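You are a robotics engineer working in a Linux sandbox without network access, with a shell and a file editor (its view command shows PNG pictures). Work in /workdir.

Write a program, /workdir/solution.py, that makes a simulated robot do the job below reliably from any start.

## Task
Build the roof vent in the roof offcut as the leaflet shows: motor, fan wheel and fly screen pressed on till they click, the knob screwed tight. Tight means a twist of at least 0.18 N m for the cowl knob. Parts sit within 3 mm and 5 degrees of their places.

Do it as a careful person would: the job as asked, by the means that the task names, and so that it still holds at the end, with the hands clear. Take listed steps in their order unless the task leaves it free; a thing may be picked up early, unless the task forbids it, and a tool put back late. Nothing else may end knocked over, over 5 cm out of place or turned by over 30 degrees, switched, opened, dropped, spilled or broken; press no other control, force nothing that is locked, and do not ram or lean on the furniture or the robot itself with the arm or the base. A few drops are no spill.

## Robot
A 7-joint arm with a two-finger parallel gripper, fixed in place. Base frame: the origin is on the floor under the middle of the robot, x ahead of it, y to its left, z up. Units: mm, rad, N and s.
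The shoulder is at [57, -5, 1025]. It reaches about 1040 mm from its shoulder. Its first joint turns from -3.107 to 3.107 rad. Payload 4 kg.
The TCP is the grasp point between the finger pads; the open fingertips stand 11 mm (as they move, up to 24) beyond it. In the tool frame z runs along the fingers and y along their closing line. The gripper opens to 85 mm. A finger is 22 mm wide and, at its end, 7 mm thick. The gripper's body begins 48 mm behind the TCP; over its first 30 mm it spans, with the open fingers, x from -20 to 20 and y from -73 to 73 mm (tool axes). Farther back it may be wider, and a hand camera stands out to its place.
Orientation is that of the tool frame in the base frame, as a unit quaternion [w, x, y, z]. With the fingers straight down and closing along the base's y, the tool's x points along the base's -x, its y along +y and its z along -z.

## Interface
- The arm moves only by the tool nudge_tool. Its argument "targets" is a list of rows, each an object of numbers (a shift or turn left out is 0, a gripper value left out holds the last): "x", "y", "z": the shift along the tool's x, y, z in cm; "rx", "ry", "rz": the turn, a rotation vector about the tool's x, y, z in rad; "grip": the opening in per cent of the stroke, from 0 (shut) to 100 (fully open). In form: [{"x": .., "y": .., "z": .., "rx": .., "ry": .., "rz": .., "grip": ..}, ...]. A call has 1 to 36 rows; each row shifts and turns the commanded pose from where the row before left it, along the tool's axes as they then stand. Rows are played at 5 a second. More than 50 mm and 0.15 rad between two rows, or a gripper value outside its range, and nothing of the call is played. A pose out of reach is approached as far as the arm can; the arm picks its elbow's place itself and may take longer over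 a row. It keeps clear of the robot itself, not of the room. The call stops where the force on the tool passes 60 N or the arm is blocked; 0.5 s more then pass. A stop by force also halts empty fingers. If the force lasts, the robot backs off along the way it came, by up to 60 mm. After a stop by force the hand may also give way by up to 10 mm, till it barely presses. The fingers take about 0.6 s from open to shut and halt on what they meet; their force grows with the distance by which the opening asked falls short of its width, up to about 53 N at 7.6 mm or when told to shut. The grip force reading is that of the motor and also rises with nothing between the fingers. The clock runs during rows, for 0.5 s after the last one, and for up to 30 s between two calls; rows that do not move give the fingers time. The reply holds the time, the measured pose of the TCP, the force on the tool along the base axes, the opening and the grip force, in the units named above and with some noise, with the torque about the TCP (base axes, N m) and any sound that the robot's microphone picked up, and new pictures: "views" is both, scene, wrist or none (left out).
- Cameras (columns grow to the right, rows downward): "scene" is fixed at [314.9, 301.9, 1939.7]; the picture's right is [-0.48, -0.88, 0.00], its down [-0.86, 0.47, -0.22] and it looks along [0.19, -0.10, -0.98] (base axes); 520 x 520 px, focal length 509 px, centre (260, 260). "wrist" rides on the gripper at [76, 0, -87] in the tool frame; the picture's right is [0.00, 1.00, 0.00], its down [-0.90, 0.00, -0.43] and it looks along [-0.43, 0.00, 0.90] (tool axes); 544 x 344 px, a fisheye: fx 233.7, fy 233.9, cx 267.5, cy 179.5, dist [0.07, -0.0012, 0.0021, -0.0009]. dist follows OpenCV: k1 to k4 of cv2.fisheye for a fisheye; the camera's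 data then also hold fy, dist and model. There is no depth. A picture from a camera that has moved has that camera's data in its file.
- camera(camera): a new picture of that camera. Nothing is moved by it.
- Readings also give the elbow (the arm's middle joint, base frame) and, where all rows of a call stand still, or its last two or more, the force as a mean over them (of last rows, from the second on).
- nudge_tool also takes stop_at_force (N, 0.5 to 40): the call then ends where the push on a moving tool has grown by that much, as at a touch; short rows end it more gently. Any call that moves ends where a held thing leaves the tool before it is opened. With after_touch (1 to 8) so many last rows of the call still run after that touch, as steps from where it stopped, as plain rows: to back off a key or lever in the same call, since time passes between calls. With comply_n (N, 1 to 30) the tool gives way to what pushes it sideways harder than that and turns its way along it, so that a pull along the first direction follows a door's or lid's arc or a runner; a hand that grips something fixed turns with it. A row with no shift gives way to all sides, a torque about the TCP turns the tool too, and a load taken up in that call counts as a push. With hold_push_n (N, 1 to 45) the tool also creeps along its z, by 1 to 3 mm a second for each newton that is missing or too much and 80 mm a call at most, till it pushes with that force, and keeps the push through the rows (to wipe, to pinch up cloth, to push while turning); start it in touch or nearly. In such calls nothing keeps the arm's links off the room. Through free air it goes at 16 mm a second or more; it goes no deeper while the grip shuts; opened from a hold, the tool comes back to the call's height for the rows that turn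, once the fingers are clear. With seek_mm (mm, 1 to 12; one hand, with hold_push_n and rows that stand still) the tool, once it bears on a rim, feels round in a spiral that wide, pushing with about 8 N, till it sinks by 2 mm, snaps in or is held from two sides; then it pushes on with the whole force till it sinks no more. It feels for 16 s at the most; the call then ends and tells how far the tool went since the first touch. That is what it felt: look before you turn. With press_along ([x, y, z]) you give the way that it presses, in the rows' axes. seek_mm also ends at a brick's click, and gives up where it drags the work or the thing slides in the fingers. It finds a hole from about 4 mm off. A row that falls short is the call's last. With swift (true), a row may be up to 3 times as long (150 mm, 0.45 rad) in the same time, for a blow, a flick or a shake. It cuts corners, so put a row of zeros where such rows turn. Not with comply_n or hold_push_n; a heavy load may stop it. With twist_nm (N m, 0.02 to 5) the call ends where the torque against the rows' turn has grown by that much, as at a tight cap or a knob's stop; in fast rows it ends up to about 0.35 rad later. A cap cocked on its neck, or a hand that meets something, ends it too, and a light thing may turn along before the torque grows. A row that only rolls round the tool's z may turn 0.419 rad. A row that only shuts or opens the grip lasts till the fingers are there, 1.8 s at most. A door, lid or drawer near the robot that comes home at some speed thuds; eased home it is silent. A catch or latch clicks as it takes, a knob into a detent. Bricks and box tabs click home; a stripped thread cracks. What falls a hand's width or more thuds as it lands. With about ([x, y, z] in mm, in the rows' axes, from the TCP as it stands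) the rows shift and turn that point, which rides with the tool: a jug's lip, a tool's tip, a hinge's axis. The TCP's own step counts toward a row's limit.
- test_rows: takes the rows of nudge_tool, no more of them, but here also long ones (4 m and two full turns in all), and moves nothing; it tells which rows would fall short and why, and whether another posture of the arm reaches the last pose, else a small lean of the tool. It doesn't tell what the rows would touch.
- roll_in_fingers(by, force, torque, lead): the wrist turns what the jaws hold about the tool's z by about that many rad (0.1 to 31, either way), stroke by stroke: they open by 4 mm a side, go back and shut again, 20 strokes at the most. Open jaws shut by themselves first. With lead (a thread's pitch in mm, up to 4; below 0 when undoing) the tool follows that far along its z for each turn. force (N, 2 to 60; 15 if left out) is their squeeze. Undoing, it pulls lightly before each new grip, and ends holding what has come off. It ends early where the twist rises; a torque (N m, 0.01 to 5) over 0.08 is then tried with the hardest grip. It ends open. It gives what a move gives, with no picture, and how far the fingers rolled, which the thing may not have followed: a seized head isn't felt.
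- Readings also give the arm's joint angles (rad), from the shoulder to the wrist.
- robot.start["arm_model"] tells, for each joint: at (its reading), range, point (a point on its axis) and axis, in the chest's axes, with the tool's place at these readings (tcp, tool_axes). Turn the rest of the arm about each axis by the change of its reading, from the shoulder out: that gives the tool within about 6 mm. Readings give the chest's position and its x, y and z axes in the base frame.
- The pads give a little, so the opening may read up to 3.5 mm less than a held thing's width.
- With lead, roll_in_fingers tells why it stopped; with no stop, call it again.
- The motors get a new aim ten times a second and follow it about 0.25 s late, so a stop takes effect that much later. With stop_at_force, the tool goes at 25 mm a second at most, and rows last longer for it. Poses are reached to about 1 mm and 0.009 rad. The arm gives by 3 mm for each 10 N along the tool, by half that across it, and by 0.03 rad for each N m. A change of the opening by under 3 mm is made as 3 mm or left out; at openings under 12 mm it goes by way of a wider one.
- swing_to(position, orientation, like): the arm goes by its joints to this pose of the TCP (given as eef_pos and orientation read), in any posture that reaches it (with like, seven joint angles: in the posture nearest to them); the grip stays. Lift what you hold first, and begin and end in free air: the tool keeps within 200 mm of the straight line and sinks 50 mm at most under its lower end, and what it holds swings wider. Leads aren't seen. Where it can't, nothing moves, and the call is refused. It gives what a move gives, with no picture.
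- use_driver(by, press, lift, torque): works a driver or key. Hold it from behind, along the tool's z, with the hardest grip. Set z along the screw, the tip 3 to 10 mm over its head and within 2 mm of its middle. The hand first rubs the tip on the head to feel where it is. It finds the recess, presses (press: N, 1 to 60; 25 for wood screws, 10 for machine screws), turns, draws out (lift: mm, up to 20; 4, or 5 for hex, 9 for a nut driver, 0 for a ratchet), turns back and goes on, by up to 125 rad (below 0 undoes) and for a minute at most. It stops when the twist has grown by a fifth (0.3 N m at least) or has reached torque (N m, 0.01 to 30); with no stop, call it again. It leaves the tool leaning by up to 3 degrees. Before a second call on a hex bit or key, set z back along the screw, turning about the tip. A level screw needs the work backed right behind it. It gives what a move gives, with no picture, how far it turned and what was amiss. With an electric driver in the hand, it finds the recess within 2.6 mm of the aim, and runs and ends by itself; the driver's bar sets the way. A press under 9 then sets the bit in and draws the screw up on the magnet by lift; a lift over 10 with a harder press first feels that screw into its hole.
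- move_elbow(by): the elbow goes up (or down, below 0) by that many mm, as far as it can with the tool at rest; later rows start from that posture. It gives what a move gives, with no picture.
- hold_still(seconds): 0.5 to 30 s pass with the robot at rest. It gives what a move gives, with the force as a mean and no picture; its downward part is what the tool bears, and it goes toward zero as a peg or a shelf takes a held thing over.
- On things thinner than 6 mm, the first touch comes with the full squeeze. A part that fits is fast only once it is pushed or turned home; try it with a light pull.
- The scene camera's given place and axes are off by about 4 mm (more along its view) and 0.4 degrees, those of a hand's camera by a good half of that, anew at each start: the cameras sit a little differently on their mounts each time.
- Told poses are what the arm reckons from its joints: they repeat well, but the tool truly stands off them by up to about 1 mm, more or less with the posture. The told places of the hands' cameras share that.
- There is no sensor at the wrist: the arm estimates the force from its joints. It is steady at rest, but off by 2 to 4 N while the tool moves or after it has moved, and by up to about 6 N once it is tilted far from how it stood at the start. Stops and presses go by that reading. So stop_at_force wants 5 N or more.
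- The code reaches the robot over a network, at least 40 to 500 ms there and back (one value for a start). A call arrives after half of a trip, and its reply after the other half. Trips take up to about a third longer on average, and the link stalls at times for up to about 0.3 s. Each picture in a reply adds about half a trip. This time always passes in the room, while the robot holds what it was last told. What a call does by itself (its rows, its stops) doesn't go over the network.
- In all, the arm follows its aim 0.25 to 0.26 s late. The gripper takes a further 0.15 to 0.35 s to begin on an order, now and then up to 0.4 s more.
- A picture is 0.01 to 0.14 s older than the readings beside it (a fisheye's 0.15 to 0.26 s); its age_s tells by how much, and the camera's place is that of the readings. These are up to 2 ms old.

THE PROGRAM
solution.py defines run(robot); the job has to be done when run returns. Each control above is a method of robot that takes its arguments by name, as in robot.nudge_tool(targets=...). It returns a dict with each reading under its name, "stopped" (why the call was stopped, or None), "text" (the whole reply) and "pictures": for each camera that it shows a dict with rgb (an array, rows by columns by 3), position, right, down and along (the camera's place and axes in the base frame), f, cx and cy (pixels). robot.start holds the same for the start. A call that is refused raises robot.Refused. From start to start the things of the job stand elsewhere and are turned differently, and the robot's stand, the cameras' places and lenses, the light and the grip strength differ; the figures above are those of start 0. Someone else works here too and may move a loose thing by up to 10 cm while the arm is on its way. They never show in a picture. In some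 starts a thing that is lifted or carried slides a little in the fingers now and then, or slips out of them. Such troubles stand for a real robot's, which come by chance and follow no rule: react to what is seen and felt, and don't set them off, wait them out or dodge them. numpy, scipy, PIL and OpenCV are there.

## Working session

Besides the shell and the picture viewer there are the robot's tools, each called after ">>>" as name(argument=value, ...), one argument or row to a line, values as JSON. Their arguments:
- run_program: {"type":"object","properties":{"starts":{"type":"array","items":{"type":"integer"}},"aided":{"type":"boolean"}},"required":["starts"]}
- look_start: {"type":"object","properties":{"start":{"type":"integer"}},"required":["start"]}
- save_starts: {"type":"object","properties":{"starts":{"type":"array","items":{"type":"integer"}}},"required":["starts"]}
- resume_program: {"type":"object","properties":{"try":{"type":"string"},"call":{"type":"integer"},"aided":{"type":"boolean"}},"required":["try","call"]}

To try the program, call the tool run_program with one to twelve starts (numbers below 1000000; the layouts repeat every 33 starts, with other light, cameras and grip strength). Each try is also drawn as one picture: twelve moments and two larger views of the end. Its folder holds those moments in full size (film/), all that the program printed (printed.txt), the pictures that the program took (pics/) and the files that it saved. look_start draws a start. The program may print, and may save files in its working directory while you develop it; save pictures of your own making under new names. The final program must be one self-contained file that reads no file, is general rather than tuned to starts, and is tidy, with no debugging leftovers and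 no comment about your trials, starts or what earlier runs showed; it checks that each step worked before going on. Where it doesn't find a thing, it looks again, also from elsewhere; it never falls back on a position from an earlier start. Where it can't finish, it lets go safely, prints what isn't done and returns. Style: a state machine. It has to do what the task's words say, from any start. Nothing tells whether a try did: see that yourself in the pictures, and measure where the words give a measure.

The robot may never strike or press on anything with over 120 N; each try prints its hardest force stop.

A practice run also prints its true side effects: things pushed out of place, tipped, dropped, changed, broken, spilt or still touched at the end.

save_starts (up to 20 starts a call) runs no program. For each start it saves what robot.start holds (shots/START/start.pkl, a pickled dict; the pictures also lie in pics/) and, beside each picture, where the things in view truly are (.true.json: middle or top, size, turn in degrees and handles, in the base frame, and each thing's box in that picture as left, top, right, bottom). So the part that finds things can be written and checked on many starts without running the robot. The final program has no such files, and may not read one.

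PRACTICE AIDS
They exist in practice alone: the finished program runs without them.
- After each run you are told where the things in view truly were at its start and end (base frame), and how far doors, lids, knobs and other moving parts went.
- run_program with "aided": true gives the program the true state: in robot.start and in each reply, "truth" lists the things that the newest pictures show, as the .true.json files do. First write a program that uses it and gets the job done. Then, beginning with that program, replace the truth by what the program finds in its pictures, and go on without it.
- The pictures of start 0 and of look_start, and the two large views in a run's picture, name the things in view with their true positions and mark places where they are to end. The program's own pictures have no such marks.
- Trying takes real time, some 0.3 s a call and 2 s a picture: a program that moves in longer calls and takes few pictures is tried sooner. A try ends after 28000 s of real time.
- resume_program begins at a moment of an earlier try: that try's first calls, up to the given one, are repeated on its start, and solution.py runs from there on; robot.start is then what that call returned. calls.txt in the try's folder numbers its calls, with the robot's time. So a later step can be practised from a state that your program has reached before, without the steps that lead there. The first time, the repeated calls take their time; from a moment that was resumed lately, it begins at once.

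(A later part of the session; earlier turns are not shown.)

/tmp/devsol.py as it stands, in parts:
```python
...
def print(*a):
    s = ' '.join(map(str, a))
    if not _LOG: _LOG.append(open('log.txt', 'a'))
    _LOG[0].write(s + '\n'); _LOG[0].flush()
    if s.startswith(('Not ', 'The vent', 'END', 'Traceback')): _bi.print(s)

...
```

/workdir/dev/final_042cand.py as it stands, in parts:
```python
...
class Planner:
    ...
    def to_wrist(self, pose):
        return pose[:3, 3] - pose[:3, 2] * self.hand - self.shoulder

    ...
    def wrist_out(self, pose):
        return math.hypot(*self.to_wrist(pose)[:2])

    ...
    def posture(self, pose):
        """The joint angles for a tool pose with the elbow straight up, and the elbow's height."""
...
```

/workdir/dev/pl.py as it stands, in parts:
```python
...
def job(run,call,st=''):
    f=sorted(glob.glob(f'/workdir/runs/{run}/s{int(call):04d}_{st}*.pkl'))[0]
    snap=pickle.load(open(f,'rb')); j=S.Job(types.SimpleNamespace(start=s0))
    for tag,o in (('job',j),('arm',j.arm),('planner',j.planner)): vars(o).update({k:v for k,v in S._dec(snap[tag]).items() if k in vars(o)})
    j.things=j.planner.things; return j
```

```bash
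cd /workdir && cat runs/042_start244/printed.txt | cut -c1-200 | tail -40; echo; tail -80 runs/042_start244/log.txt | cut -c1-200
```

```text
Not done (the arm fell short): cowl knob
END t 664.7 calls 401 pictures 10

      [362] t626 nudge 1 g85  p[373.2, 272.8, 915.9] F[1.0, -1.9, -0.9] gap 85.3 q[1.9, 0.6, 1.0, 2.1, 0.5, 0.6, -1.9]  ['mean force: [1.0, -1.86, -0.89]']
      [363] t627 nudge 18  p[373.2, 272.8, 915.9] F[1.0, -1.8, -0.9] gap 85.3 q[1.9, 0.6, 1.0, 2.1, 0.5, 0.6, -1.9]  ["out of reach, approached as far as the arm can: row 1 (row 1: the arm would meet 
cowl knob: the arm fell short
== recover cowl knob t627 call 363
      [364] t628 nudge 1 g85  p[373.2, 272.8, 915.9] F[1.0, -1.8, -0.9] gap 85.3 q[1.9, 0.6, 1.0, 2.1, 0.5, 0.6, -1.9]  ['mean force: [0.99, -1.85, -0.91]']
      [365] t629 nudge 6  p[373.2, 272.8, 915.9] F[0.9, -1.8, -0.9] gap 85.3 q[1.9, 0.6, 1.0, 2.1, 0.5, 0.6, -1.9]  ["out of reach, approached as far as the arm can: row 1 (row 1: the arm would meet t
    cpu 0.0
== unwind cowl knob t629 call 365
      [366] t630 nudge 10  p[373.2, 272.8, 915.9] F[1.0, -1.9, -0.9] gap 85.3 q[1.9, 0.6, 1.0, 2.1, 0.5, 0.6, -1.9]  ["out of reach, approached as far as the arm can: row 1 (row 1: the arm would meet 
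      [367] t631 nudge 19  p[373.2, 272.8, 915.9] F[0.9, -1.9, -0.9] gap 85.3 q[1.9, 0.6, 1.0, 2.1, 0.5, 0.6, -1.9]  ["out of reach, approached as far as the arm can: row 1 (row 1: the arm would meet 
    cpu 0.0
== search cowl knob t631 call 367
      [368] t632 nudge 1 g85  p[373.2, 272.8, 915.9] F[1.0, -1.9, -1.0] gap 85.3 q[1.9, 0.6, 1.0, 2.1, 0.5, 0.6, -1.9]  ['mean force: [0.96, -1.85, -0.93]']
      [369] t633 nudge 18  p[373.2, 272.8, 915.9] F[1.0, -1.9, -1.0] gap 85.3 q[1.9, 0.6, 1.0, 2.1, 0.5, 0.6, -1.9]  ["out of reach, approached as far as the arm can: row 1 (row 1: the arm would meet 
cowl knob: the arm fell short
== recover cowl knob t633 call 369
      [370] t634 nudge 1 g85  p[373.2, 272.8, 915.9] F[1.0, -1.9, -1.0] gap 85.3 q[1.9, 0.6, 1.0, 2.1, 0.5, 0.6, -1.9]  ['mean force: [0.98, -1.84, -0.95]']
      [371] t635 nudge 6  p[373.2, 272.8, 915.9] F[0.9, -1.9, -1.0] gap 85.3 q[1.9, 0.6, 1.0, 2.1, 0.5, 0.6, -1.9]  ["out of reach, approached as far as the arm can: row 1 (row 1: the arm would meet t
    cpu 0.0
== unwind cowl knob t635 call 371
      [372] t636 nudge 10  p[373.2, 272.8, 915.9] F[1.0, -1.7, -1.0] gap 85.3 q[1.9, 0.6, 1.0, 2.1, 0.5, 0.6, -1.9]  ["out of reach, approached as far as the arm can: row 1 (row 1: the arm would meet 
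      [373] t637 nudge 19  p[373.2, 272.8, 915.9] F[0.9, -2.0, -1.0] gap 85.3 q[1.9, 0.6, 1.0, 2.1, 0.5, 0.6, -1.9]  ["out of reach, approached as far as the arm can: row 1 (row 1: the arm would meet 
    cpu 0.0
== search cowl knob t637 call 373
      [374] t638 nudge 1 g85  p[373.2, 272.8, 915.9] F[1.2, -1.8, -0.9] gap 85.3 q[1.9, 0.6, 1.0, 2.1, 0.5, 0.6, -1.9]  ['mean force: [1.01, -1.85, -0.95]']
      [375] t639 nudge 18  p[373.2, 272.8, 915.9] F[1.0, -1.8, -0.9] gap 85.3 q[1.9, 0.6, 1.0, 2.1, 0.5, 0.6, -1.9]  ["out of reach, approached as far as the arm can: row 1 (row 1: the arm would meet 
cowl knob: the arm fell short
== recover cowl knob t639 call 375
      [376] t640 nudge 1 g85  p[373.2, 272.8, 915.9] F[1.1, -2.0, -1.0] gap 85.3 q[1.9, 0.6, 1.0, 2.1, 0.5, 0.6, -1.9]  ['mean force: [1.04, -1.9, -0.95]']
      [377] t641 nudge 6  p[373.2, 272.8, 915.9] F[1.1, -1.9, -1.0] gap 85.3 q[1.9, 0.6, 1.0, 2.1, 0.5, 0.6, -1.9]  ["out of reach, approached as far as the arm can: row 1 (row 1: the arm would meet t
    cpu 0.0
== unwind cowl knob t641 call 377
      [378] t642 nudge 10  p[373.2, 272.8, 915.9] F[0.9, -2.0, -0.8] gap 85.3 q[1.9, 0.6, 1.0, 2.1, 0.5, 0.6, -1.9]  ["out of reach, approached as far as the arm can: row 1 (row 1: the arm would meet 
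      [379] t643 nudge 19  p[373.2, 272.8, 915.9] F[0.9, -1.9, -0.9] gap 85.3 q[1.9, 0.6, 1.0, 2.1, 0.5, 0.6, -1.9]  ["out of reach, approached as far as the arm can: row 1 (row 1: the arm would meet 
    cpu 0.0
== search cowl knob t643 call 379
      [380] t644 nudge 1 g85  p[373.2, 272.8, 915.9] F[1.0, -1.8, -0.9] gap 85.3 q[1.9, 0.6, 1.0, 2.1, 0.5, 0.6, -1.9]  ['mean force: [1.03, -1.87, -0.88]']
      [381] t645 nudge 18  p[373.2, 272.8, 915.9] F[0.9, -1.9, -0.9] gap 85.3 q[1.9, 0.6, 1.0, 2.1, 0.5, 0.6, -1.9]  ["out of reach, approached as far as the arm can: row 1 (row 1: the arm would meet 
cowl knob: the arm fell short
== recover cowl knob t645 call 381
      [382] t646 nudge 1 g85  p[373.2, 272.8, 915.9] F[0.9, -1.9, -0.8] gap 85.3 q[1.9, 0.6, 1.0, 2.1, 0.5, 0.6, -1.9]  ['mean force: [0.99, -1.86, -0.87]']
      [383] t647 nudge 6  p[373.2, 272.8, 915.9] F[0.9, -1.9, -0.9] gap 85.3 q[1.9, 0.6, 1.0, 2.1, 0.5, 0.6, -1.9]  ["out of reach, approached as far as the arm can: row 1 (row 1: the arm would meet t
    cpu 0.0
== unwind cowl knob t647 call 383
      [384] t648 nudge 10  p[373.2, 272.8, 915.9] F[1.0, -1.7, -1.0] gap 85.3 q[1.9, 0.6, 1.0, 2.1, 0.5, 0.6, -1.9]  ["out of reach, approached as far as the arm can: row 1 (row 1: the arm would meet 
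      [385] t649 nudge 19  p[373.2, 272.8, 915.9] F[1.0, -1.8, -0.8] gap 85.3 q[1.9, 0.6, 1.0, 2.1, 0.5, 0.6, -1.9]  ["out of reach, approached as far as the arm can: row 1 (row 1: the arm would meet 
    cpu 0.0
== search cowl knob t649 call 385
      [386] t650 nudge 1 g85  p[373.2, 272.8, 915.9] F[0.9, -1.8, -0.9] gap 85.3 q[1.9, 0.6, 1.0, 2.1, 0.5, 0.6, -1.9]  ['mean force: [0.94, -1.83, -0.86]']
      [387] t651 nudge 18  p[373.2, 272.8, 915.9] F[0.9, -1.8, -0.8] gap 85.3 q[1.9, 0.6, 1.0, 2.1, 0.5, 0.6, -1.9]  ["out of reach, approached as far as the arm can: row 1 (row 1: the arm would meet 
cowl knob: the arm fell short
== recover cowl knob t651 call 387
      [388] t652 nudge 1 g85  p[373.2, 272.8, 915.9] F[0.9, -1.8, -0.8] gap 85.3 q[1.9, 0.6, 1.0, 2.1, 0.5, 0.6, -1.9]  ['mean force: [0.96, -1.82, -0.84]']
      [389] t653 nudge 6  p[373.2, 272.8, 915.9] F[0.9, -1.8, -0.7] gap 85.3 q[1.9, 0.6, 1.0, 2.1, 0.5, 0.6, -1.9]  ["out of reach, approached as far as the arm can: row 1 (row 1: the arm would meet t
    cpu 0.0
== unwind cowl knob t653 call 389
      [390] t654 nudge 10  p[373.1, 272.8, 915.9] F[1.0, -1.8, -0.9] gap 85.3 q[1.9, 0.6, 1.0, 2.1, 0.5, 0.6, -1.9]  ["out of reach, approached as far as the arm can: row 1 (row 1: the arm would meet 
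      [391] t655 nudge 19  p[373.2, 272.8, 915.9] F[0.9, -1.8, -0.8] gap 85.3 q[1.9, 0.6, 1.0, 2.1, 0.5, 0.6, -1.9]  ["out of reach, approached as far as the arm can: row 1 (row 1: the arm would meet 
    cpu 0.0
== search cowl knob t655 call 391
      [392] t656 nudge 1 g85  p[373.2, 272.8, 915.9] F[0.9, -1.8, -0.8] gap 85.3 q[1.9, 0.6, 1.0, 2.1, 0.5, 0.6, -1.9]  ['mean force: [0.9, -1.84, -0.81]']
      [393] t657 nudge 18  p[373.2, 272.8, 915.9] F[0.9, -1.9, -0.9] gap 85.3 q[1.9, 0.6, 1.0, 2.1, 0.5, 0.6, -1.9]  ["out of reach, approached as far as the arm can: row 1 (row 1: the arm would meet 
cowl knob: the arm fell short
== recover cowl knob t657 call 393
      [394] t658 nudge 1 g85  p[373.2, 272.8, 915.9] F[0.9, -1.9, -0.8] gap 85.3 q[1.9, 0.6, 1.0, 2.1, 0.5, 0.6, -1.9]  ['mean force: [0.89, -1.83, -0.81]']
      [395] t659 nudge 6  p[373.2, 272.8, 915.9] F[0.9, -1.8, -0.8] gap 85.3 q[1.9, 0.6, 1.0, 2.1, 0.5, 0.6, -1.9]  ["out of reach, approached as far as the arm can: row 1 (row 1: the arm would meet t
    cpu 0.0
== unwind cowl knob t659 call 395
      [396] t660 nudge 10  p[373.2, 272.8, 915.9] F[1.1, -1.9, -0.9] gap 85.3 q[1.9, 0.6, 1.0, 2.1, 0.5, 0.6, -1.9]  ["out of reach, approached as far as the arm can: row 1 (row 1: the arm would meet 
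      [397] t661 nudge 19  p[373.1, 272.8, 915.9] F[0.8, -1.9, -1.0] gap 85.3 q[1.9, 0.6, 1.0, 2.1, 0.5, 0.6, -1.9]  ["out of reach, approached as far as the arm can: row 1 (row 1: the arm would meet 
    cpu 0.0
== search cowl knob t661 call 397
      [398] t662 nudge 1 g85  p[373.2, 272.8, 915.9] F[1.0, -1.8, -0.8] gap 85.3 q[1.9, 0.6, 1.0, 2.1, 0.5, 0.6, -1.9]  ['mean force: [0.93, -1.8, -0.83]']
      [399] t663 nudge 18  p[373.2, 272.8, 915.9] F[0.8, -1.8, -0.8] gap 85.3 q[1.9, 0.6, 1.0, 2.1, 0.5, 0.6, -1.9]  ["out of reach, approached as far as the arm can: row 1 (row 1: the arm would meet 
cowl knob: the arm fell short
== give_up cowl knob t663 call 399
      [400] t664 nudge 1 g85  p[373.2, 272.8, 915.9] F[0.9, -1.8, -0.8] gap 85.3 q[1.9, 0.6, 1.0, 2.1, 0.5, 0.6, -1.9]  ['mean force: [0.9, -1.81, -0.83]']
      [401] t665 nudge 9  p[373.2, 272.8, 915.9] F[0.9, -1.8, -1.0] gap 85.3 q[1.9, 0.6, 1.0, 2.1, 0.5, 0.6, -1.9]  ["out of reach, approached as far as the arm can: row 1 (row 1: the arm would meet t
Not done (the arm fell short): cowl knob
END t 664.7 calls 401 pictures 10
```

```bash
cd /workdir && cat src/d_planning.py
```

```text
# ---------------------------------------------------------------- planning

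def tool_turn(yaw, lean=0.0):
    """The tool's orientation with the camera toward `yaw` and the fingers leaning that way by `lean`."""
    return turn(Z * yaw) @ turn(-Y * lean) @ DOWN


def twist_and_tilt(pose):
    x, y, z, w = Rotation.from_matrix(pose[:3, :3] @ DOWN).as_quat()
    twist = 2 * math.atan2(z, w)
    return twist, turn_of(turn(-Z * twist) @ pose[:3, :3] @ DOWN)


def grasp_pose(point, yaw, lean, hold):
    """The tool's pose with its pads evenly about the upright line through `point`, over the heights of the hold."""
    rotation = tool_turn(yaw, lean)
    beyond = (hold.high - hold.low) / 2 * math.tan(lean)
    tips = point + heading(yaw) * beyond + Z * (hold.low + 11 * abs(math.sin(lean)))
    return frame(tips - rotation[:, 2] * fingertip(hold.width), rotation)


def upright_grasps(part, leans):
    """The ways to hold a standing part, as tool poses in its own frame."""
    hold = part.hold
    yaws = np.arange(0, 2 * math.pi, QUARTER if part.shape is SEAL else math.pi / 12)
    return [grasp_pose(heading(yaw + side * QUARTER) * hold.radius, yaw, lean, hold)
            for yaw in yaws for lean in leans for side in ((-1, 1) if hold.radius else (0,))]


def side_grasps(part, leans):
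    """The ways to hold a part that lies on its side, the fingers leaning from its head toward its foot."""
    rest, grasps = part.on_side.rest, []
    middle = min(rest[2, 3], -rest[0, 3])
    for lean, flip in itertools.product(leans, (0, math.pi)):
        rotation = tool_turn(math.pi, lean) @ turn(Z * flip)
        beyond = min(10, (middle - 2 - 11 * abs(math.sin(lean))) / math.cos(lean))
        place = Z * rest[2, 3] - rotation[:, 2] * (fingertip(part.hold.width) - beyond)
        grasps.append(inverse(rest) @ frame(place, rotation))
    return grasps


def blade_grasp(lean):
    """The hold on the flipped wheel: across the tip of its first blade, the fingers leaning toward the hub."""
    rotation = tool_turn(math.pi, lean)
    return inverse(WHEEL_FLIPPED.rest) @ frame((42.75, 0, 15.8) - rotation[:, 2] * (fingertip(22) - 8), rotation)


def spins_of(shape):
    """Turns about its axis that leave a part looking the same."""
    return [upright(0, 0, 0, angle) for angle in np.arange(0, 6.2, shape.period or math.pi / 6)]


def end_grasps(part):
    """The ways to hold a part that lies on its side by its two ends."""
    length, rest = part.shape.height, part.on_side.rest
    middle, back = apply(rest, Z * length / 2), fingertip(length) - 7
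    rotations = [tool_turn(yaw, lean) for yaw in (QUARTER, -QUARTER) for lean in (0.0, 0.3, -0.3)]
    return [inverse(rest) @ frame(middle - rotation[:, 2] * back, rotation) for rotation in rotations]


def plain_grasps(part, shape):
    """The ways to hold a part so as to move it as it lies: firm ones, then shallow ones for tight places."""
    if shape is part.on_side:
        firm = side_grasps(part, (0.0, 0.25, -0.25, 0.5, -0.5))
    elif shape is WHEEL_FLIPPED:
        firm = [spin @ blade_grasp(lean) for spin in spins_of(shape) for lean in (0.0, 0.3, 0.6)]
    else:
        firm = [inverse(shape.rest) @ grasp for grasp in upright_grasps(part, np.arange(0, 1, 0.16))]
    shallow = [grasp @ frame(-Z * min(5, 0.4 * (part.hold.high - part.hold.low))) for grasp in firm]
    return firm, shallow + (end_grasps(part) if shape is part.on_side else [])


def width_of(part, grasp):
    """The opening at which the pads meet the part."""
    return part.shape.height if abs(grasp[2, 1]) > 0.9 else part.hold.width


class Planner:
    """Knows the arm's reach and what stands on the bench, and plans grasps and ways."""

    def __init__(self, start):
        model = start['arm_model']
        chest = frame(start['chest position'], np.array(start['chest axes']).T)
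        points = apply(chest, model['point'])
        self.shoulder = np.r_[points[0, :2], points[1, 2]]
        self.upper, self.fore = math.dist(points[1], points[3]), math.dist(points[3], points[5])
        self.hand = math.dist(points[5], apply(chest, model['tcp']))
        self.easy_span = self.upper + self.fore - 22
        self.level = -math.inf  # the bench's height, once it is known
        self.things = {}        # name: (shape, pose)

    def azimuth(self, pose):
        return math.atan2(pose[1, 3] - self.shoulder[1], pose[0, 3] - self.shoulder[0])

    def distance(self, pose):
        return math.dist(pose[:2, 3], self.shoulder[:2])

    def to_wrist(self, pose):
        return pose[:3, 3] - pose[:3, 2] * self.hand - self.shoulder

    def span(self, pose):
        return np.linalg.norm(self.to_wrist(pose))

    def wrist_out(self, pose):
        return math.hypot(*self.to_wrist(pose)[:2])

    def kept_out(self, pose, distance):
        """The pose, moved out from the robot if the wrist is nearer to it than `distance`."""
        return shifted(pose, unit(self.to_wrist(pose) * (1, 1, 0)) * max(0, distance - self.wrist_out(pose)))

    def posture(self, pose):
        """The joint angles for a tool pose with the elbow straight up, and the elbow's height."""
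        wrist = self.to_wrist(pose)
        span = np.clip(np.linalg.norm(wrist), 150, self.upper + self.fore - 0.1)
        swivel = math.atan2(wrist[1], wrist[0])
        lift = math.atan2(math.hypot(*wrist[:2]), wrist[2]) \
            - math.acos((self.upper ** 2 + span ** 2 - self.fore ** 2) / (2 * self.upper * span))
        bend = math.acos((span ** 2 - self.upper ** 2 - self.fore ** 2) / (2 * self.upper * self.fore))
        left = turn(-Y * (lift + bend)) @ turn(-Z * swivel) @ pose[:3, :3] @ turn(Z * math.pi)
        roll, flex = -math.atan2(left[1, 2], left[0, 2]), math.acos(np.clip(left[2, 2], -1, 1))
        spin = -math.atan2(left[2, 1], -left[2, 0])
        if abs(roll) > 2.4:
            roll, flex, spin = wrap(roll + math.pi), -flex, wrap(spin + math.pi)
        return np.array([swivel, lift, 0, bend, roll, flex, spin]), self.shoulder[2] + self.upper * math.cos(lift)

    def strain(self, pose):
        """How awkward a tool pose is for the arm; infinite if it is out of reach."""
        joints, span = self.posture(pose)[0], self.span(pose)
        twist = abs(wrap(twist_and_tilt(pose)[0] - self.azimuth(pose)))
        if span > self.easy_span + 8 or joints[3] > 2.4 or abs(joints[5]) > 1.95 or max(abs(joints[6]), twist) > 2.6:
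            return math.inf
        return 0.25 * twist ** 2 + ramp(span, self.easy_span - 45, self.easy_span + 8) + ramp(-abs(joints[5]), -0.45, 0)

    def within_reach(self, pose, span=None):
        """The pose, with the fingers leaning outward just as far as the arm needs to get there."""
        axis = heading(self.azimuth(pose) - QUARTER)
        for lean in np.arange(0, 1.1, 0.01):
            leaning = frame(pose[:3, 3], turn(axis * lean) @ pose[:3, :3])
            excess = self.span(leaning) - (span or self.easy_span)
            if excess <= 0:
                return leaning
        return shifted(leaning, -unit(self.to_wrist(leaning)) * excess)

    def collides(self, points, margin, without=()):
        return any(shape.holds(pose, points, margin).any()
                   for name, (shape, pose) in self.things.items() if name not in without)

    def ground(self, places):
        """The heights of the known things at an array of (x, y) places."""
        heights = np.full(places.shape[:-1], self.level, np.float32)
        for z in self.level + np.arange(1, 160, 2):
            points = np.dstack([places, np.full(heights.shape, z)])
            for shape, pose in self.things.values():
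                heights[shape.holds(pose, points, 1)] = z
        return heights

    def hand_fits(self, part, pose, grasp, margin, without=()):
        """Whether the open hand has room round a part; the fingers may come closer to things than the rest of it."""
        tool, without = pose @ grasp, [part.shape.name, *without]
        skin = hand_shape(round(width_of(part, grasp) + part.hold.slack)).skin
        fingers, rest = apply(tool, skin[skin[:, 2] > -14]), apply(tool, skin[skin[:, 2] <= -14])
        return not (rest[:, 2].min() < self.level + 8 or fingers[:, 2].min() < self.level
                    or self.collides(rest, margin, without)
                    or self.collides(fingers + Z * margin / 3, margin / 3, without))

    def between(self, a, b, step, angle=0.12):
        """Poses from after `a` to `b`; the tool turns the way round that keeps its last joint in range."""
        turns = []
        for pose in (a, b):
            twist, tilt = twist_and_tilt(pose)
            turns.append(np.r_[self.azimuth(pose) + wrap(twist - self.azimuth(pose)), tilt])
        count = max(1, math.ceil(math.dist(a[:3, 3], b[:3, 3]) / step), math.ceil(math.dist(*turns) / angle))
        return [frame(place, turn(Z * twist) @ turn(tilt) @ DOWN) for place, (twist, *tilt)
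                in zip(line(a[:3, 3], b[:3, 3], count + 1)[1:], line(*turns, count + 1)[1:])]

    def route(self, start, goal, skin, without=(), margin=14):
        """A low way for the tool, with the points `skin` fixed to it, that passes over or round things."""
        span = max(self.easy_span, self.span(start), self.span(goal)) + 0.5
        low, best = min(start[2, 3], goal[2, 3]), None
        nearest = min(430, self.wrist_out(start), self.wrist_out(goal))
        direct = [start] + self.between(start, goal, 25)
        inward = -heading(self.azimuth(direct[len(direct) // 2]))
        for bow in (0, 60, 130, 200):
            way = [self.kept_out(shifted(pose, inward * bow * math.sin(share) + Z * (low - pose[2, 3])), nearest)
                   for pose, share in zip(direct, np.linspace(0, math.pi, len(direct)))]
            lifts = np.array([self.lift_needed(pose, skin, without, margin, span) for pose in way], float)
            lifts[[0, -1]] = np.maximum(lifts[[0, -1]], (start[2, 3] - low, goal[2, 3] - low))
            run = np.cumsum([0] + [apart(a, b) + 4 for a, b in zip(way, way[1:])])
            lifts = (lifts - np.maximum(np.abs(run - run[:, None]) - 32, 0)).max(1)
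            cost = lifts.max() + bow / 3
            if best is None or cost < best[0]:
                best = cost, [self.within_reach(shifted(pose, Z * lift), span) for pose, lift in zip(way, lifts)]
            if lifts.max() < abs(start[2, 3] - goal[2, 3]) + 45:
                break
        return best[1] + [goal]

    def lift_needed(self, pose, skin, without, margin, span):
        for lift in range(0, 330, 10):
            points = apply(self.within_reach(shifted(pose, Z * lift), span), skin)
            if points[:, 2].min() > self.level + margin and not self.collides(points, margin, without):
                break
        return lift

    def easiest(self, options, cost, fits):
        """The cheapest option that fits with much room, else with little."""
        costs = [cost(option) for option in options]
        ranked = [options[i] for i in np.argsort(costs) if costs[i] < math.inf]
        return next((option for margin in (14, 5) for option in ranked if fits(option, margin)), None)

    def target_for(self, part, grasp, targets, rise):
        """Of the target poses the one that suits this grasp best, or None."""
        below = [other.shape.name for other in PARTS[:PARTS.index(part)]] + [OFFCUT.name]

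        def fits(target, margin):
            if apart(target, self.things[OFFCUT.name][1]) < 20:
                return self.hand_fits(part, target, grasp, margin, below)
            return self.hand_fits(part, target, grasp, margin) \
                and not self.collides(apply(target, part.shape.skin), margin + 3, [part.shape.name])

        return self.easiest(targets, lambda target: self.strain(target @ grasp)
                            + self.strain(shifted(target @ grasp, Z * rise)), fits)

    def transfer(self, part, pose, grasps, targets, rise=25):
        """A grasp of the part at `pose` and a target to which it can take the part, or None."""
        def cost(grasp):
            tool = pose @ grasp
            return self.strain(tool) + self.strain(shifted(tool, Z * 25)) + 4 * (math.pi - tilt_of(tool))

        def fits(grasp, margin):
            return self.hand_fits(part, pose, grasp, margin) and self.target_for(part, grasp, targets, rise) is not None

        grasp = self.easiest(grasps, cost, fits)
        return None if grasp is None else (grasp, self.target_for(part, grasp, targets, rise))

    def righting(self, part, shape, pose, spots):
        """The transfer that takes a lying or flipped part a step toward upright at the first spot that allows it."""
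        for standing in spots:
            if shape is part.on_side:
                ways = [(side_grasps(part, (0.6, 0.78, 0.96)), standing)]
            else:
                if shape is WHEEL_FLIPPED:      # turned like a page, and let go leaning so far that it falls upright
                    grasps = [blade_grasp(1.0)]
                    targets = [spot @ frame(-X * 45.5, turn(-Y * 1.1)) @ frame((45.5, 0, -2)) for spot in standing]
                else:                           # laid on its side, with the pads set off so that they clear the bench
                    grasps = [shifted(grasp, 3 * (X - Z)) for grasp in side_grasps(part, (-0.78,))]
                    targets = [spot @ part.on_side.rest for spot in standing
                               if self.transfer(part, spot @ part.on_side.rest, side_grasps(part, (0.78,)), standing)]
                ways = [([spin @ grasp for grasp in grasps], [target @ inverse(spin) for target in targets])
                        for spin in spins_of(shape)]
                ways.sort(key=lambda way: min(self.strain(pose @ grasp) for grasp in way[0]))
            for way in ways:
                if found := self.transfer(part, pose, *way):
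                    return found
        return None
```

```bash
cd /workdir && cat src/e_arm.py; cat dev/pl.py
```

```text
# ---------------------------------------------------------------- the arm

STILL = {'x': 0.0}      # a row that only lets time pass
FELL_SHORT = 'the arm fell short'


class Dropped(Exception):
    """The held part has left the fingers."""


class Blocked(Exception):
    """A move did not get where it was sent."""


class Arm:
    """Moves, feels and looks."""

    def __init__(self, robot, planner):
        self.robot, self.planner = robot, planner
        self.mount = np.eye(4)      # where the hand camera truly sits, relative to its told place
        self.held = None            # (shape, its pose in the tool frame)
        self.held_gap = 0.0
        self.clicks = 0
        self.note(robot.start)

    def note(self, reply):
        w, x, y, z = reply['orientation']
        self.pose = frame(reply['eef_pos'], Rotation.from_quat([x, y, z, w]).as_matrix())
        self.gap, self.force = reply['finger_gap'], np.array(reply['force'])
        self.elbow, self.torque = reply['elbow'], reply['wrist_torque'][2]
        self.clicks += sum('snap' in text or 'click' in text
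                           for text in reply['text'].splitlines() if text.startswith('heard'))
        if self.held and (self.gap < self.held_gap / 2 or 'left the tool' in (reply['stopped'] or '')):
            raise Dropped
        return reply

    def play(self, rows, **options):
        """Plays rows in as many calls as they need; gives the reason if they were stopped."""
        for first in range(0, len(rows), 36):
            stopped = self.note(self.robot.nudge_tool(targets=rows[first:first + 36], **options))['stopped']
            if stopped:
                return stopped
        return None

    def rows_through(self, poses, step):
        rows, last = [], self.pose
        for goal in poses:
            for pose in self.planner.between(last, goal, step):
                change = inverse(last) @ pose
                rows.append(dict(zip(('x', 'y', 'z', 'rx', 'ry', 'rz'),
                                     map(float, np.r_[change[:3, 3] / 10, turn_of(change[:3, :3])]))))
                last = pose
        return rows

    def error(self, goal):
        """How far the tool is from a pose: the shift plus the turn at a lever of 60 mm."""
        change = inverse(self.pose) @ goal
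        return np.linalg.norm(change[:3, 3]) + 60 * np.linalg.norm(turn_of(change[:3, :3]))

    def go(self, *poses, step=40.0):
        stopped = self.play(self.rows_through(poses, step) + [STILL] * 3)
        if stopped and 'left the tool' in stopped:      # the fingers only brushed something
            stopped = self.play(self.rows_through(poses[-1:], step) + [STILL] * 3)
        if stopped or self.error(poses[-1]) > 15:
            raise Blocked(stopped or FELL_SHORT)

    def hold(self, shape, pose):
        self.held, self.held_gap = (shape, inverse(self.pose) @ pose), self.gap

    def settle(self, goal, within=0.9):
        for _ in range(2):
            if self.error(goal) < within:
                return
            self.go(goal, step=10)

    def rise(self, by, step=15.0):
        span = max(self.planner.easy_span + 12, self.planner.span(self.pose))
        self.go(self.planner.within_reach(shifted(self.pose, Z * by), span), step=step)

    def travel(self, goal):
        """Goes to a pose in free air, over or round what stands in the way."""
        skin, without = hand_shape(round(self.gap)).skin, ()
        if self.held:
            shape, in_hand = self.held
            skin, without = np.r_[skin, apply(in_hand, shape.skin)], [shape.name]
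        self.go(*self.planner.route(self.pose, goal, skin, without), step=36)
        sunk = self.planner.posture(self.pose)[1] - self.elbow[2]
        if sunk > 50:
            self.note(self.robot.move_elbow(by=float(sunk)))

    def look_from(self, pose):
        """Takes a picture from this pose, or from as far above it as the hand needs."""
        planner = self.planner
        lift = planner.lift_needed(pose, hand_shape(round(self.gap)).skin, (), 10, planner.easy_span + 8)
        self.travel(planner.within_reach(shifted(pose, Z * lift), planner.easy_span + 8))
        return self.look()

    def swing(self, goal):
        """Goes to a pose high in free air by the joints, and ends with the elbow up."""
        x, y, z, w = Rotation.from_matrix(goal[:3, :3]).as_quat().tolist()
        self.note(self.robot.swing_to(position=goal[:3, 3].tolist(), orientation=[w, x, y, z],
                                      like=self.planner.posture(goal)[0].tolist()))

    def feel(self, goal, force=6.0, step=2.0):
        """Moves slowly toward a pose; tells whether it met something on the way."""
        return bool(self.play(self.rows_through([goal], step), stop_at_force=force))

    def touch_height(self, depth):
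        """The height of what the shut fingertips meet within that depth below them; -inf if there is nothing."""
        if not self.feel(shifted(self.pose, -Z * depth)):
            return -math.inf
        self.play(self.rows_through([shifted(self.pose, -Z * 3)], 10))
        height = self.pose[2, 3] - fingertip(0)
        self.play(self.rows_through([shifted(self.pose, Z * 5)], 10))
        return height

    def twist(self):
        """How far the hand is turned to the left from facing away from the robot."""
        return wrap(twist_and_tilt(self.pose)[0] - self.planner.azimuth(self.pose))

    def roll_to(self, twist, step, sink=0.0, **options):
        """Turns the tool about its own axis, sinking by `sink` on the way; tells whether it was stopped."""
        angle = self.twist() - twist
        count = max(1, math.ceil(abs(angle) / step))
        return bool(self.play([{'rz': angle / count, 'z': sink / 10 / count}] * count, **options))

    def grip(self, opening):
        self.held = None
        self.play([{'grip': float(np.clip(opening / 0.85, 0, 100))}])

    def release(self):
        self.grip(max(self.gap, 10) + 13)

    def look(self, camera='wrist'):
        picture = self.robot.camera(camera=camera)['pictures'][camera]
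        if camera == 'scene':
            return View(picture)
        return View(picture, [(hand_shape(round(self.gap)), self.pose)], self.mount)

    def seek(self):
        """Feels round for the hole under a part that bears on its rim, then eases the push."""
        down = (-self.pose[2, :3]).tolist()
        self.play([STILL] * 5, hold_push_n=10, seek_mm=4, press_along=down)
        self.play([STILL] * 5, hold_push_n=2, press_along=down)

    def push_till_click(self, limit=52.0):
        """Pushes straight down, harder and harder, till it clicks; then lets up the way it came."""
        clicks, start, bias, sent = self.clicks, self.pose[:3, 3], self.force, np.zeros(3)
        for _ in range(30):
            push = self.force - bias
            if self.clicks > clicks or push[2] > limit or start[2] - self.pose[2, 3] > 9:
                break
            # The arm creeps sideways under load; that is steered against.
            step = np.clip(0.3 * push - 0.5 * (self.pose[:3, 3] - start), -2, 2) * (1, 1, 0) - 3 * Z
            sent += step
            if self.play(self.rows_through([shifted(self.pose, step)], 10)):
                return
        self.play(self.rows_through([shifted(self.pose, -sent)], 6))

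import sys,glob,pickle,time,os,types,math,numpy as np
os.system('cat /workdir/src/[a-z]_*.py /workdir/dev/wrap.py > /tmp/devsol.py'); sys.path.insert(0,'/tmp'); os.chdir('/tmp'); import devsol as S
np.set_printoptions(precision=2,suppress=True,linewidth=200)
s0=pickle.load(open('/workdir/shots/0/start.pkl','rb'))
def job(run,call,st=''):
    f=sorted(glob.glob(f'/workdir/runs/{run}/s{int(call):04d}_{st}*.pkl'))[0]
    snap=pickle.load(open(f,'rb')); j=S.Job(types.SimpleNamespace(start=s0))
    for tag,o in (('job',j),('arm',j.arm),('planner',j.planner)): vars(o).update({k:v for k,v in S._dec(snap[tag]).items() if k in vars(o)})
    j.things=j.planner.things; return j
```

View /workdir/runs/042_start244/film.png

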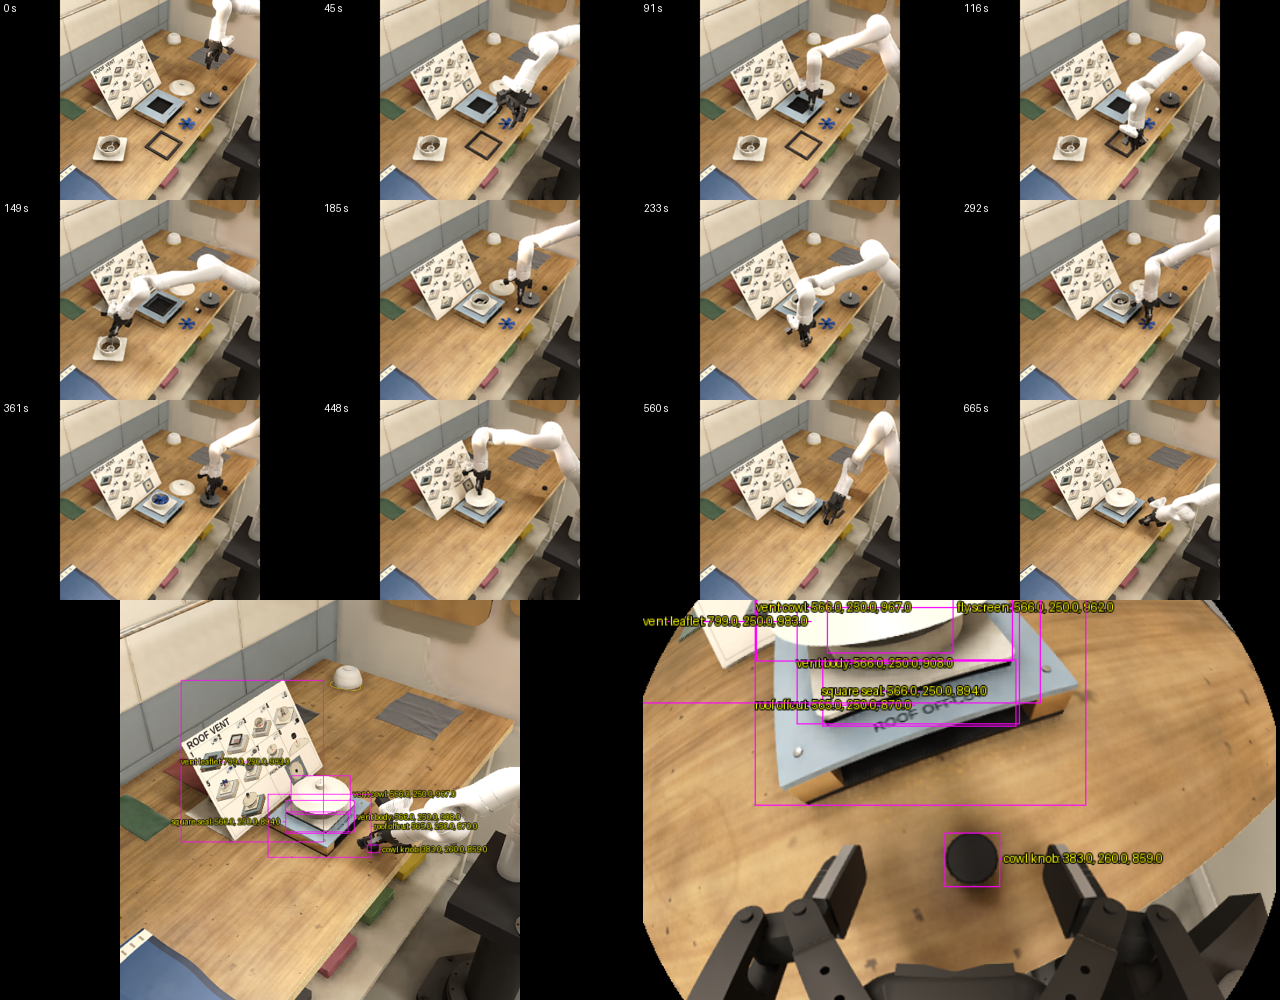

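```bash
cd /workdir && head -100 runs/042_start244/log.txt | cut -c1-330
```

```text
== approach cowl knob t0 call 274
      [275] t503 nudge 1 g55  p[484.8, 102.9, 1082.5] F[1.5, -1.2, 0.0] gap 54.7 q[0.4, 0.3, 0.2, 1.4, -0.1, 1.5, 1.3]  ['mean force: [1.52, -1.26, 0.05]']
      [276] t507 nudge 17  p[449.3, 92.2, 946.7] F[1.1, -2.2, -1.0] gap 54.7 q[0.5, 0.3, 0.3, 1.8, -0.1, 1.0, 0.1]  ['mean force: [1.41, -2.05, -1.05]']
      [277] picture v001 wrist
    fit cowl knob sup 0.96/57 c[449.1  92.6 858.8] yaw 0.0 tilt 180.0 | true [450.0, 94.0, 859.0] yaw 63.0 tilt 180 err [-0.9 -1.4 -0.2]
    plan pick [455.  82. 875.] lean 0.79 span 521 q[-0.2  0.8  0.   1.6 -0.6  1.4  2.6]
    plan put [382. 275. 878.] lean 0.78 span 593 q[1.  0.9 0.  1.3 0.4 1.6 0.5]
    cpu 0.6
== reach cowl knob t507 call 277
      [278] t510 nudge 1 g45  p[449.4, 92.2, 946.8] F[1.1, -2.2, -1.0] gap 44.6 q[0.5, 0.3, 0.3, 1.8, -0.1, 1.0, 0.1]  ['mean force: [1.2, -2.14, -0.9]']
      [279] t515 nudge 22  p[455.4, 82.3, 902.6] F[1.4, -0.6, 0.8] gap 44.6 q[-0.5, 0.8, -0.4, 1.6, -0.3, 1.3, 2.3]  ['mean force: [1.38, -0.31, 0.64]']
      [280] picture v002 wrist
    fit cowl knob sup 0.72/57 c[449.1  93.1 858.8] yaw 0.0 tilt 180.0 | true [450.0, 94.0, 859.0] yaw 63.0 tilt 180 err [-0.9 -0.9 -0.2]
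      [281] t517 nudge 4  p[455.0, 83.1, 899.6] F[-0.2, 1.0, 0.7] gap 44.6 q[-0.5, 0.8, -0.4, 1.6, -0.3, 1.3, 2.3]  ['mean force: [-0.02, 1.1, 0.52]']
      [282] t519 nudge 5 {'stop_at_force': 9} p[455.0, 82.2, 876.0] F[-0.3, 1.3, 1.7] gap 44.6 q[-0.5, 0.8, -0.4, 1.6, -0.3, 1.3, 2.4]  
      [283] picture v003 wrist
    fit cowl knob sup 0.81/57 c[449.3  93.2 858.8] yaw 0.0 tilt 180.0 | true [450.0, 94.0, 859.0] yaw 63.0 tilt 180 err [-0.7 -0.8 -0.2]
    cpu 0.2
== grasp cowl knob t519 call 283
      [284] t521 nudge 4  p[455.7, 82.7, 875.2] F[0.5, 1.0, 1.2] gap 44.6 q[-0.5, 0.8, -0.4, 1.6, -0.3, 1.3, 2.3]  ['mean force: [0.4, 0.83, 1.23]']
      [285] t523 nudge 4  p[455.2, 83.5, 875.3] F[0.8, 0.3, 0.9] gap 44.6 q[-0.5, 0.8, -0.4, 1.6, -0.3, 1.3, 2.4]  ['mean force: [0.71, 0.2, 1.01]']
      [286] t524 nudge 1 g0  p[455.3, 83.4, 875.3] F[0.0, 1.3, 0.8] gap 32.0 q[-0.5, 0.8, -0.4, 1.6, -0.3, 1.3, 2.4]  ['mean force: [-0.07, 1.06, 0.7]']
      [287] t526 nudge 6  p[454.7, 83.5, 895.2] F[0.4, 1.0, -1.9] gap 32.0 q[-0.5, 0.8, -0.4, 1.6, -0.3, 1.3, 2.3]  ['mean force: [0.52, 1.0, -1.76]']
      [288] picture v004 wrist
    fit cowl knob sup 0.79/48 c[448.8  93.2 878.5] yaw 0.0 tilt 180.0 | true [449.0, 94.0, 879.0] yaw 63.0 tilt 180 err [-0.2 -0.8 -0.5]
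    fit cowl knob sup 0.79/48 c[448.9  92.9 879.8] yaw 0.1 tilt 178.8 | true [449.0, 94.0, 879.0] yaw 63.0 tilt 180 err [-0.1 -1.1  0.8]
    fit cowl knob sup 0.79/48 c[449.   92.9 879.9] yaw 0.0 tilt 179.1 | true [449.0, 94.0, 879.0] yaw 63.0 tilt 180 err [-0.  -1.1  0.9]
    cpu 0.2
== carry cowl knob t526 call 288
      [289] t531 nudge 19  p[382.2, 274.6, 896.3] F[2.0, -0.3, 1.0] gap 32.0 q[1.0, 0.9, 0.1, 1.3, 0.3, 1.6, 0.5]  ['mean force: [1.43, -0.23, 0.98]']
      [290] picture v005 wrist
    fit cowl knob sup 0.91/47 c[382.2 257.9 885. ] yaw -30.4 tilt 89.9 | true [382.0, 259.0, 885.0] yaw 0.0 tilt 90 err [ 0.2 -1.1  0. ]
      [291] t533 nudge 4  p[382.7, 275.1, 887.4] F[2.5, -0.7, 0.2] gap 32.0 q[1.0, 0.9, 0.1, 1.3, 0.3, 1.6, 0.5]  ['mean force: [2.37, -0.4, 0.16]']
      [292] t536 nudge 9 {'stop_at_force': 6.0} p[381.5, 275.3, 877.5] F[1.4, 0.1, 1.1] gap 32.0 q[1.0, 0.9, 0.1, 1.3, 0.3, 1.6, 0.5] stopped in row 8: the force on the tool changed by as much as was asked; the commanded pose now lies on the row's line, as far along as the tool got ["stopped in row 8: the force on the tool chang
      [293] t537 nudge 1 g45  p[381.5, 275.3, 877.4] F[1.5, 0.3, 0.9] gap 45.7 q[1.0, 0.9, 0.1, 1.3, 0.3, 1.6, 0.5]  ['mean force: [1.52, 0.27, 0.93]']
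      [294] t539 nudge 6  p[382.2, 275.0, 917.3] F[-0.3, 0.0, -0.7] gap 45.7 q[1.0, 0.9, 0.1, 1.3, 0.3, 1.7, 0.5]  ['mean force: [0.06, -0.08, -0.59]']
    cpu 0.1
== next_part cowl knob t539 call 294
    cpu 0.0
== approach cowl knob t539 call 294
      [295] t540 nudge 1 g55  p[382.2, 275.0, 917.2] F[-0.2, 0.0, -0.7] gap 55.4 q[1.0, 0.9, 0.1, 1.3, 0.3, 1.7, 0.5]  ['mean force: [-0.2, -0.04, -0.74]']
      [296] t544 nudge 15  p[381.8, 256.7, 960.6] F[0.4, -0.5, 0.0] gap 55.4 q[0.8, 0.3, 0.2, 1.8, -0.1, 1.1, 0.1]  ['mean force: [0.45, -0.44, -0.27]']
      [297] picture v006 wrist
    fit cowl knob sup 1.00/39 c[383.2 259.3 865.6] yaw -90.3 tilt 90.0 | true [383.0, 260.0, 866.0] yaw 0.0 tilt 90 err [ 0.2 -0.7 -0.4]
    plan pick [383. 243. 881.] lean 0.78 span 332 q[ 0.1  0.5  0.   2.2 -1.3  0.8 -0.5]
    plan put [369. 263. 875.] lean 0.79 span 370 q[ 1.3  0.6  0.   2.1  1.1  0.9 -2.6]
    cpu 0.2
== reach cowl knob t544 call 297
      [298] t546 nudge 1 g45  p[381.9, 256.6, 960.6] F[0.2, 0.2, -0.5] gap 45.7 q[0.8, 0.3, 0.2, 1.8, -0.1, 1.1, 0.1]  ['mean force: [0.26, -0.01, -0.32]']
      [299] t552 nudge 26  p[382.5, 242.6, 915.5] F[1.5, -1.0, 0.6] gap 45.7 q[0.4, 0.4, 0.5, 2.2, -1.2, 1.1, -0.6]  ['mean force: [1.3, -0.63, 0.53]']
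      [300] picture v007 wrist
    fit cowl knob sup 1.00/47 c[383.4 260.  865.6] yaw -90.4 tilt 90.0 | true [383.0, 260.0, 866.0] yaw 0.0 tilt 90 err [ 0.4  0.  -0.4]
      [301] t554 nudge 4  p[383.3, 243.0, 912.9] F[-1.2, 1.9, -0.2] gap 45.7 q[0.4, 0.4, 0.5, 2.2, -1.3, 1.0, -0.6]  ['mean force: [-1.11, 1.82, 0.02]']
      [302] t556 nudge 7 {'stop_at_force': 9} p[383.5, 244.0, 881.6] F[-0.9, 0.5, -0.1] gap 45.7 q[0.4, 0.5, 0.4, 2.3, -1.3, 1.0, -0.5]  
      [303] picture v008 wrist
    fit cowl knob sup 1.00/47 c[383.3 260.1 865.6] yaw -91.1 tilt 90.0 | true [383.0, 260.0, 866.0] yaw 0.0 tilt 90 err [ 0.3  0.1 -0.4]
    cpu 0.2
== grasp cowl knob t556 call 303
      [304] t558 nudge 4  p[382.9, 243.5, 880.5] F[-1.1, 0.3, 1.1] gap 45.7 q[0.4, 0.5, 0.4, 2.3, -1.4, 1.0, -0.5]  ['mean force: [-1.21, 0.31, 1.05]']
      [305] t560 nudge 1 g0  p[382.9, 243.5, 880.5] F[-1.3, 0.3, 1.1] gap 31.7 q[0.4, 0.5, 0.4, 2.3, -1.4, 1.0, -0.5]  ['mean force: [-1.28, 0.27, 1.08]']
      [306] t562 nudge 6  p[383.3, 243.5, 900.6] F[1.2, -0.2, -1.6] gap 31.7 q[0.4, 0.5, 0.4, 2.2, -1.3, 1.0, -0.6]  ['mean force: [1.3, -0.04, -1.43]']
      [307] picture v009 wrist
    fit cowl knob sup 1.00/38 c[383.3 260.  885.6] yaw -90.0 tilt 90.0 | true [383.0, 260.0, 886.0] yaw 0.0 tilt 90 err [ 0.3  0.  -0.4]
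    cpu 0.0
== carry cowl knob t562 call 307
      [308] t568 nudge 22  p[369.4, 263.5, 895.1] F[0.9, -0.5, -0.4] gap 31.7 q[1.9, 0.7, 1.0, 2.1, 0.4, 0.6, -1.9]  ['mean force: [0.79, -0.57, -0.38]']
      [309] picture v010 wrist
    fit cowl knob sup 0.95/37 c[383.3 257.8 878.6] yaw -22.2 tilt 0.3 | true [383.0, 259.0, 879.0] yaw 25.0 tilt 0 err [ 0.3 -1.2 -0.4]
      [310] t570 nudge 4  p[369.4, 262.2, 885.3] F[0.4, 0.5, 0.5] gap 31.7 q[1.9, 0.7, 1.0, 2.1, 0.4, 0.5, -1.9]  ['mean force: [0.62, 0.26, 0.08]']
      [311] t572 nudge 8 {'stop_at_force': 6.0} p[369.7, 264.3, 875.8] F[0.8, -2.0, -0.5] gap 31.7 q[1.9, 0.8, 1.0, 2.1, 0.4, 0.5, -1.9] stopped in row 7: the force on the tool changed by as much as was asked; the commanded pose now lies on the row's line, as far along as the tool got ["stopped in row 7: the force on the tool ch
      [312] t574 nudge 1 g45  p[369.7, 264.3, 875.8] F[0.8, -2.1, -0.8] gap 45.4 q[1.9, 0.8, 1.0, 2.1, 0.4, 0.5, -1.9]  ['mean force: [0.84, -2.03, -0.81]']
      [313] t576 nudge 6  p[369.4, 264.1, 915.8] F[0.5, -1.3, -0.9] gap 45.4 q[2.0, 0.6, 1.0, 2.1, 0.5, 0.6, -1.9]  ['mean force: [0.5, -1.22, -0.78]']
    cpu 0.1
== next_part cowl knob t576 call 313
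    cpu 0.0
== approach cowl knob t576 call 313
      [314] t577 nudge 1 g55  p[369.4, 264.0, 915.8] F[0.5, -1.4, -0.8] gap 55.1 q[2.0, 0.6, 1.0, 2.1, 0.5, 0.6, -1.9]  ['mean force: [0.4, -1.28, -0.86]']
      [315] t578 nudge 17  p[373.2, 272.7, 915.9] F[1.1, -1.8, -0.7] gap 55.1 q[1.9, 0.6, 1.0, 2.1, 0.5, 0.6, -1.9]  ["out of reach, approached as far as the arm can: row 2 (row 2: the arm would meet the robot's body; short by 10.0 mm and 0.052 rad)"]
cowl knob: the arm fell short
== recover cowl knob t578 call 315
      [316] t580 nudge 1 g68  p[373.2, 272.8, 915.9] F[1.0, -1.8, -0.8] gap 68.0 q[1.9, 0.6, 1.0, 2.1, 0.5, 0.6, -1.9]  ['mean force: [0.96, -1.73, -0.82]']
      [317] t581 nudge 6  p[373.2, 272.8, 915.9] F[1.0, -1.7, -0.8] gap 68.0 q[1.9, 0.6, 1.0, 2.1, 0.5, 0.6, -1.9]  ["out of reach, approached as far as the arm can: row 1 (row 1: the arm would meet the robot's body; short by 13.0 mm and 0.0 rad)"]
    cpu 0.0
== unwind cowl knob t581 call 317
      [318] t582 nudge 10  p[373.2, 272.8, 915.9] F[1.0, -1.8, -0.8] gap 68.0 q[1.9, 0.6, 1.0, 2.1, 0.5, 0.6, -1.9]  ["out of reach, approached as far as the arm can: row 1 (row 1: the arm would meet the robot's body; short by 35.0 mm and 0.0 rad)"]
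      [319] t583 nudge 19  p[373.2, 272.8, 915.9] F[0.9, -1.7, -0.7] gap 68.0 q[1.9, 0.6, 1.0, 2.1, 0.5, 0.6, -1.9]  ["out of reach, approached as far as the arm can: row 1 (row 1: the arm would meet the robot's body; short by 30.0 mm and 0.0 rad)"]
    cpu 0.0
== locate cowl knob t583 call 319
      [320] t584 nudge 1 g85  p[373.2, 272.8, 915.9] F[1.0, -1.7, -0.9] gap 85.3 q[1.9, 0.6, 1.0, 2.1, 0.5, 0.6, -1.9]  ['mean force: [0.98, -1.71, -0.81]']
      [321] t585 nudge 16  p[373.2, 272.8, 915.9] F[1.1, -1.7, -0.7] gap 85.3 q[1.9, 0.6, 1.0, 2.1, 0.5, 0.6, -1.9]  ["out of reach, approached as far as the arm can: row 1 (row 1: the arm would meet the robot's body; short by 30.0 mm and 0.0 rad)"]
cowl knob: the arm fell short
== recover cowl knob t585 call 321
      [322] t586 nudge 1 g85  p[373.2, 272.8, 915.9] F[0.9, -1.7, -0.8] gap 85.3 q[1.9, 0.6, 1.0, 2.1, 0.5, 0.6, -1.9]  ['mean force: [0.98, -1.71, -0.83]']
      [323] t587 nudge 6  p[373.2, 272.8, 915.9] F[1.0, -1.7, -0.8] gap 85.3 q[1.9, 0.6, 1.0, 2.1, 0.5, 0.6, -1.9]  ["out of reach, approached as far as the arm can: row 1 (row 1: the arm would meet the robot's body; short by 13.0 mm and 0.0 rad)"]
    cpu 0.0
== unwind cowl knob t587 call 323
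      [324] t588 nudge 10  p[373.2, 272.8, 915.9] F[1.1, -1.6, -0.9] gap 85.3 q[1.9, 0.6, 1.0, 2.1, 0.5, 0.6, -1.9]  ["out of reach, approached as far as the arm can: row 1 (row 1: the arm would meet the robot's body; short by 35.0 mm and 0.0 rad)"]
      [325] t589 nudge 19  p[373.2, 272.8, 915.9] F[1.1, -1.7, -0.9] gap 85.3 q[1.9, 0.6, 1.0, 2.1, 0.5, 0.6, -1.9]  ["out of reach, approached as far as the arm can: row 1 (row 1: the arm would meet the robot's body; short by 30.0 mm and 0.0 rad)"]
    cpu 0.0
== search cowl knob t589 call 325
```

```bash
cd /workdir && cat > solution.py <<'EOF'
import numpy as np
from scipy.spatial.transform import Rotation
def run(robot):
    r = robot.start
    def show(tag, r): print(tag, np.round(r['eef_pos'],1), np.round(r['joint angles'],2), r['elbow'], [l[:200] for l in r['text'].splitlines() if 'reach' in l or 'elbow' in l or 'stop' in l])
    show('start', r)
    print('chest', r.get('chest position'))
    w,x,y,z = r['orientation']; R = Rotation.from_quat([x,y,z,w]).as_matrix()
    for name, d in dict(up=(0,0,1), px=(1,0,0), mx=(-1,0,0), py=(0,1,0), my=(0,-1,0), outup=(.6,.5,.6), down=(0,0,-1)).items():
        v = R.T @ np.array(d, float) * 1.0
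        try:
            t = robot.test_rows(targets=[dict(x=float(v[0]), y=float(v[1]), z=float(v[2]))]*4)
            print(name, t['text'][:400].replace('\n', ' | '))
        except robot.Refused as e: print(name, 'refused', e)
    for by in (60, 60):
        try: show('elbow', robot.move_elbow(by=by))
        except robot.Refused as e: print('elbow refused', e)
    v = R.T @ np.array((0,0,1.), float)
    show('rise', robot.nudge_tool(targets=[dict(x=float(v[0]), y=float(v[1]), z=float(v[2]))]*6))
EOF
python3 - <<'EOF'
exec(open('/workdir/dev/pl.py').read())
j=job('042_start244',317)
p=j.planner; print(p.shoulder,p.hand,p.upper,p.fore,p.wrist_out(j.arm.pose),p.to_wrist(j.arm.pose),j.arm.elbow,p.posture(j.arm.pose))
EOF
```

```text
[  59.9   -0.1 1024.8] 309.5002100160836 420.76289047395807 314.4717634383093 364.58680035461333 [112.86 346.68 115.09] [-18.0, 236.0, 1365.0] (array([ 1.26,  0.47,  0.  ,  2.08,  1.02,  0.95, -2.41]), np.float64(1400.745724877111))
```

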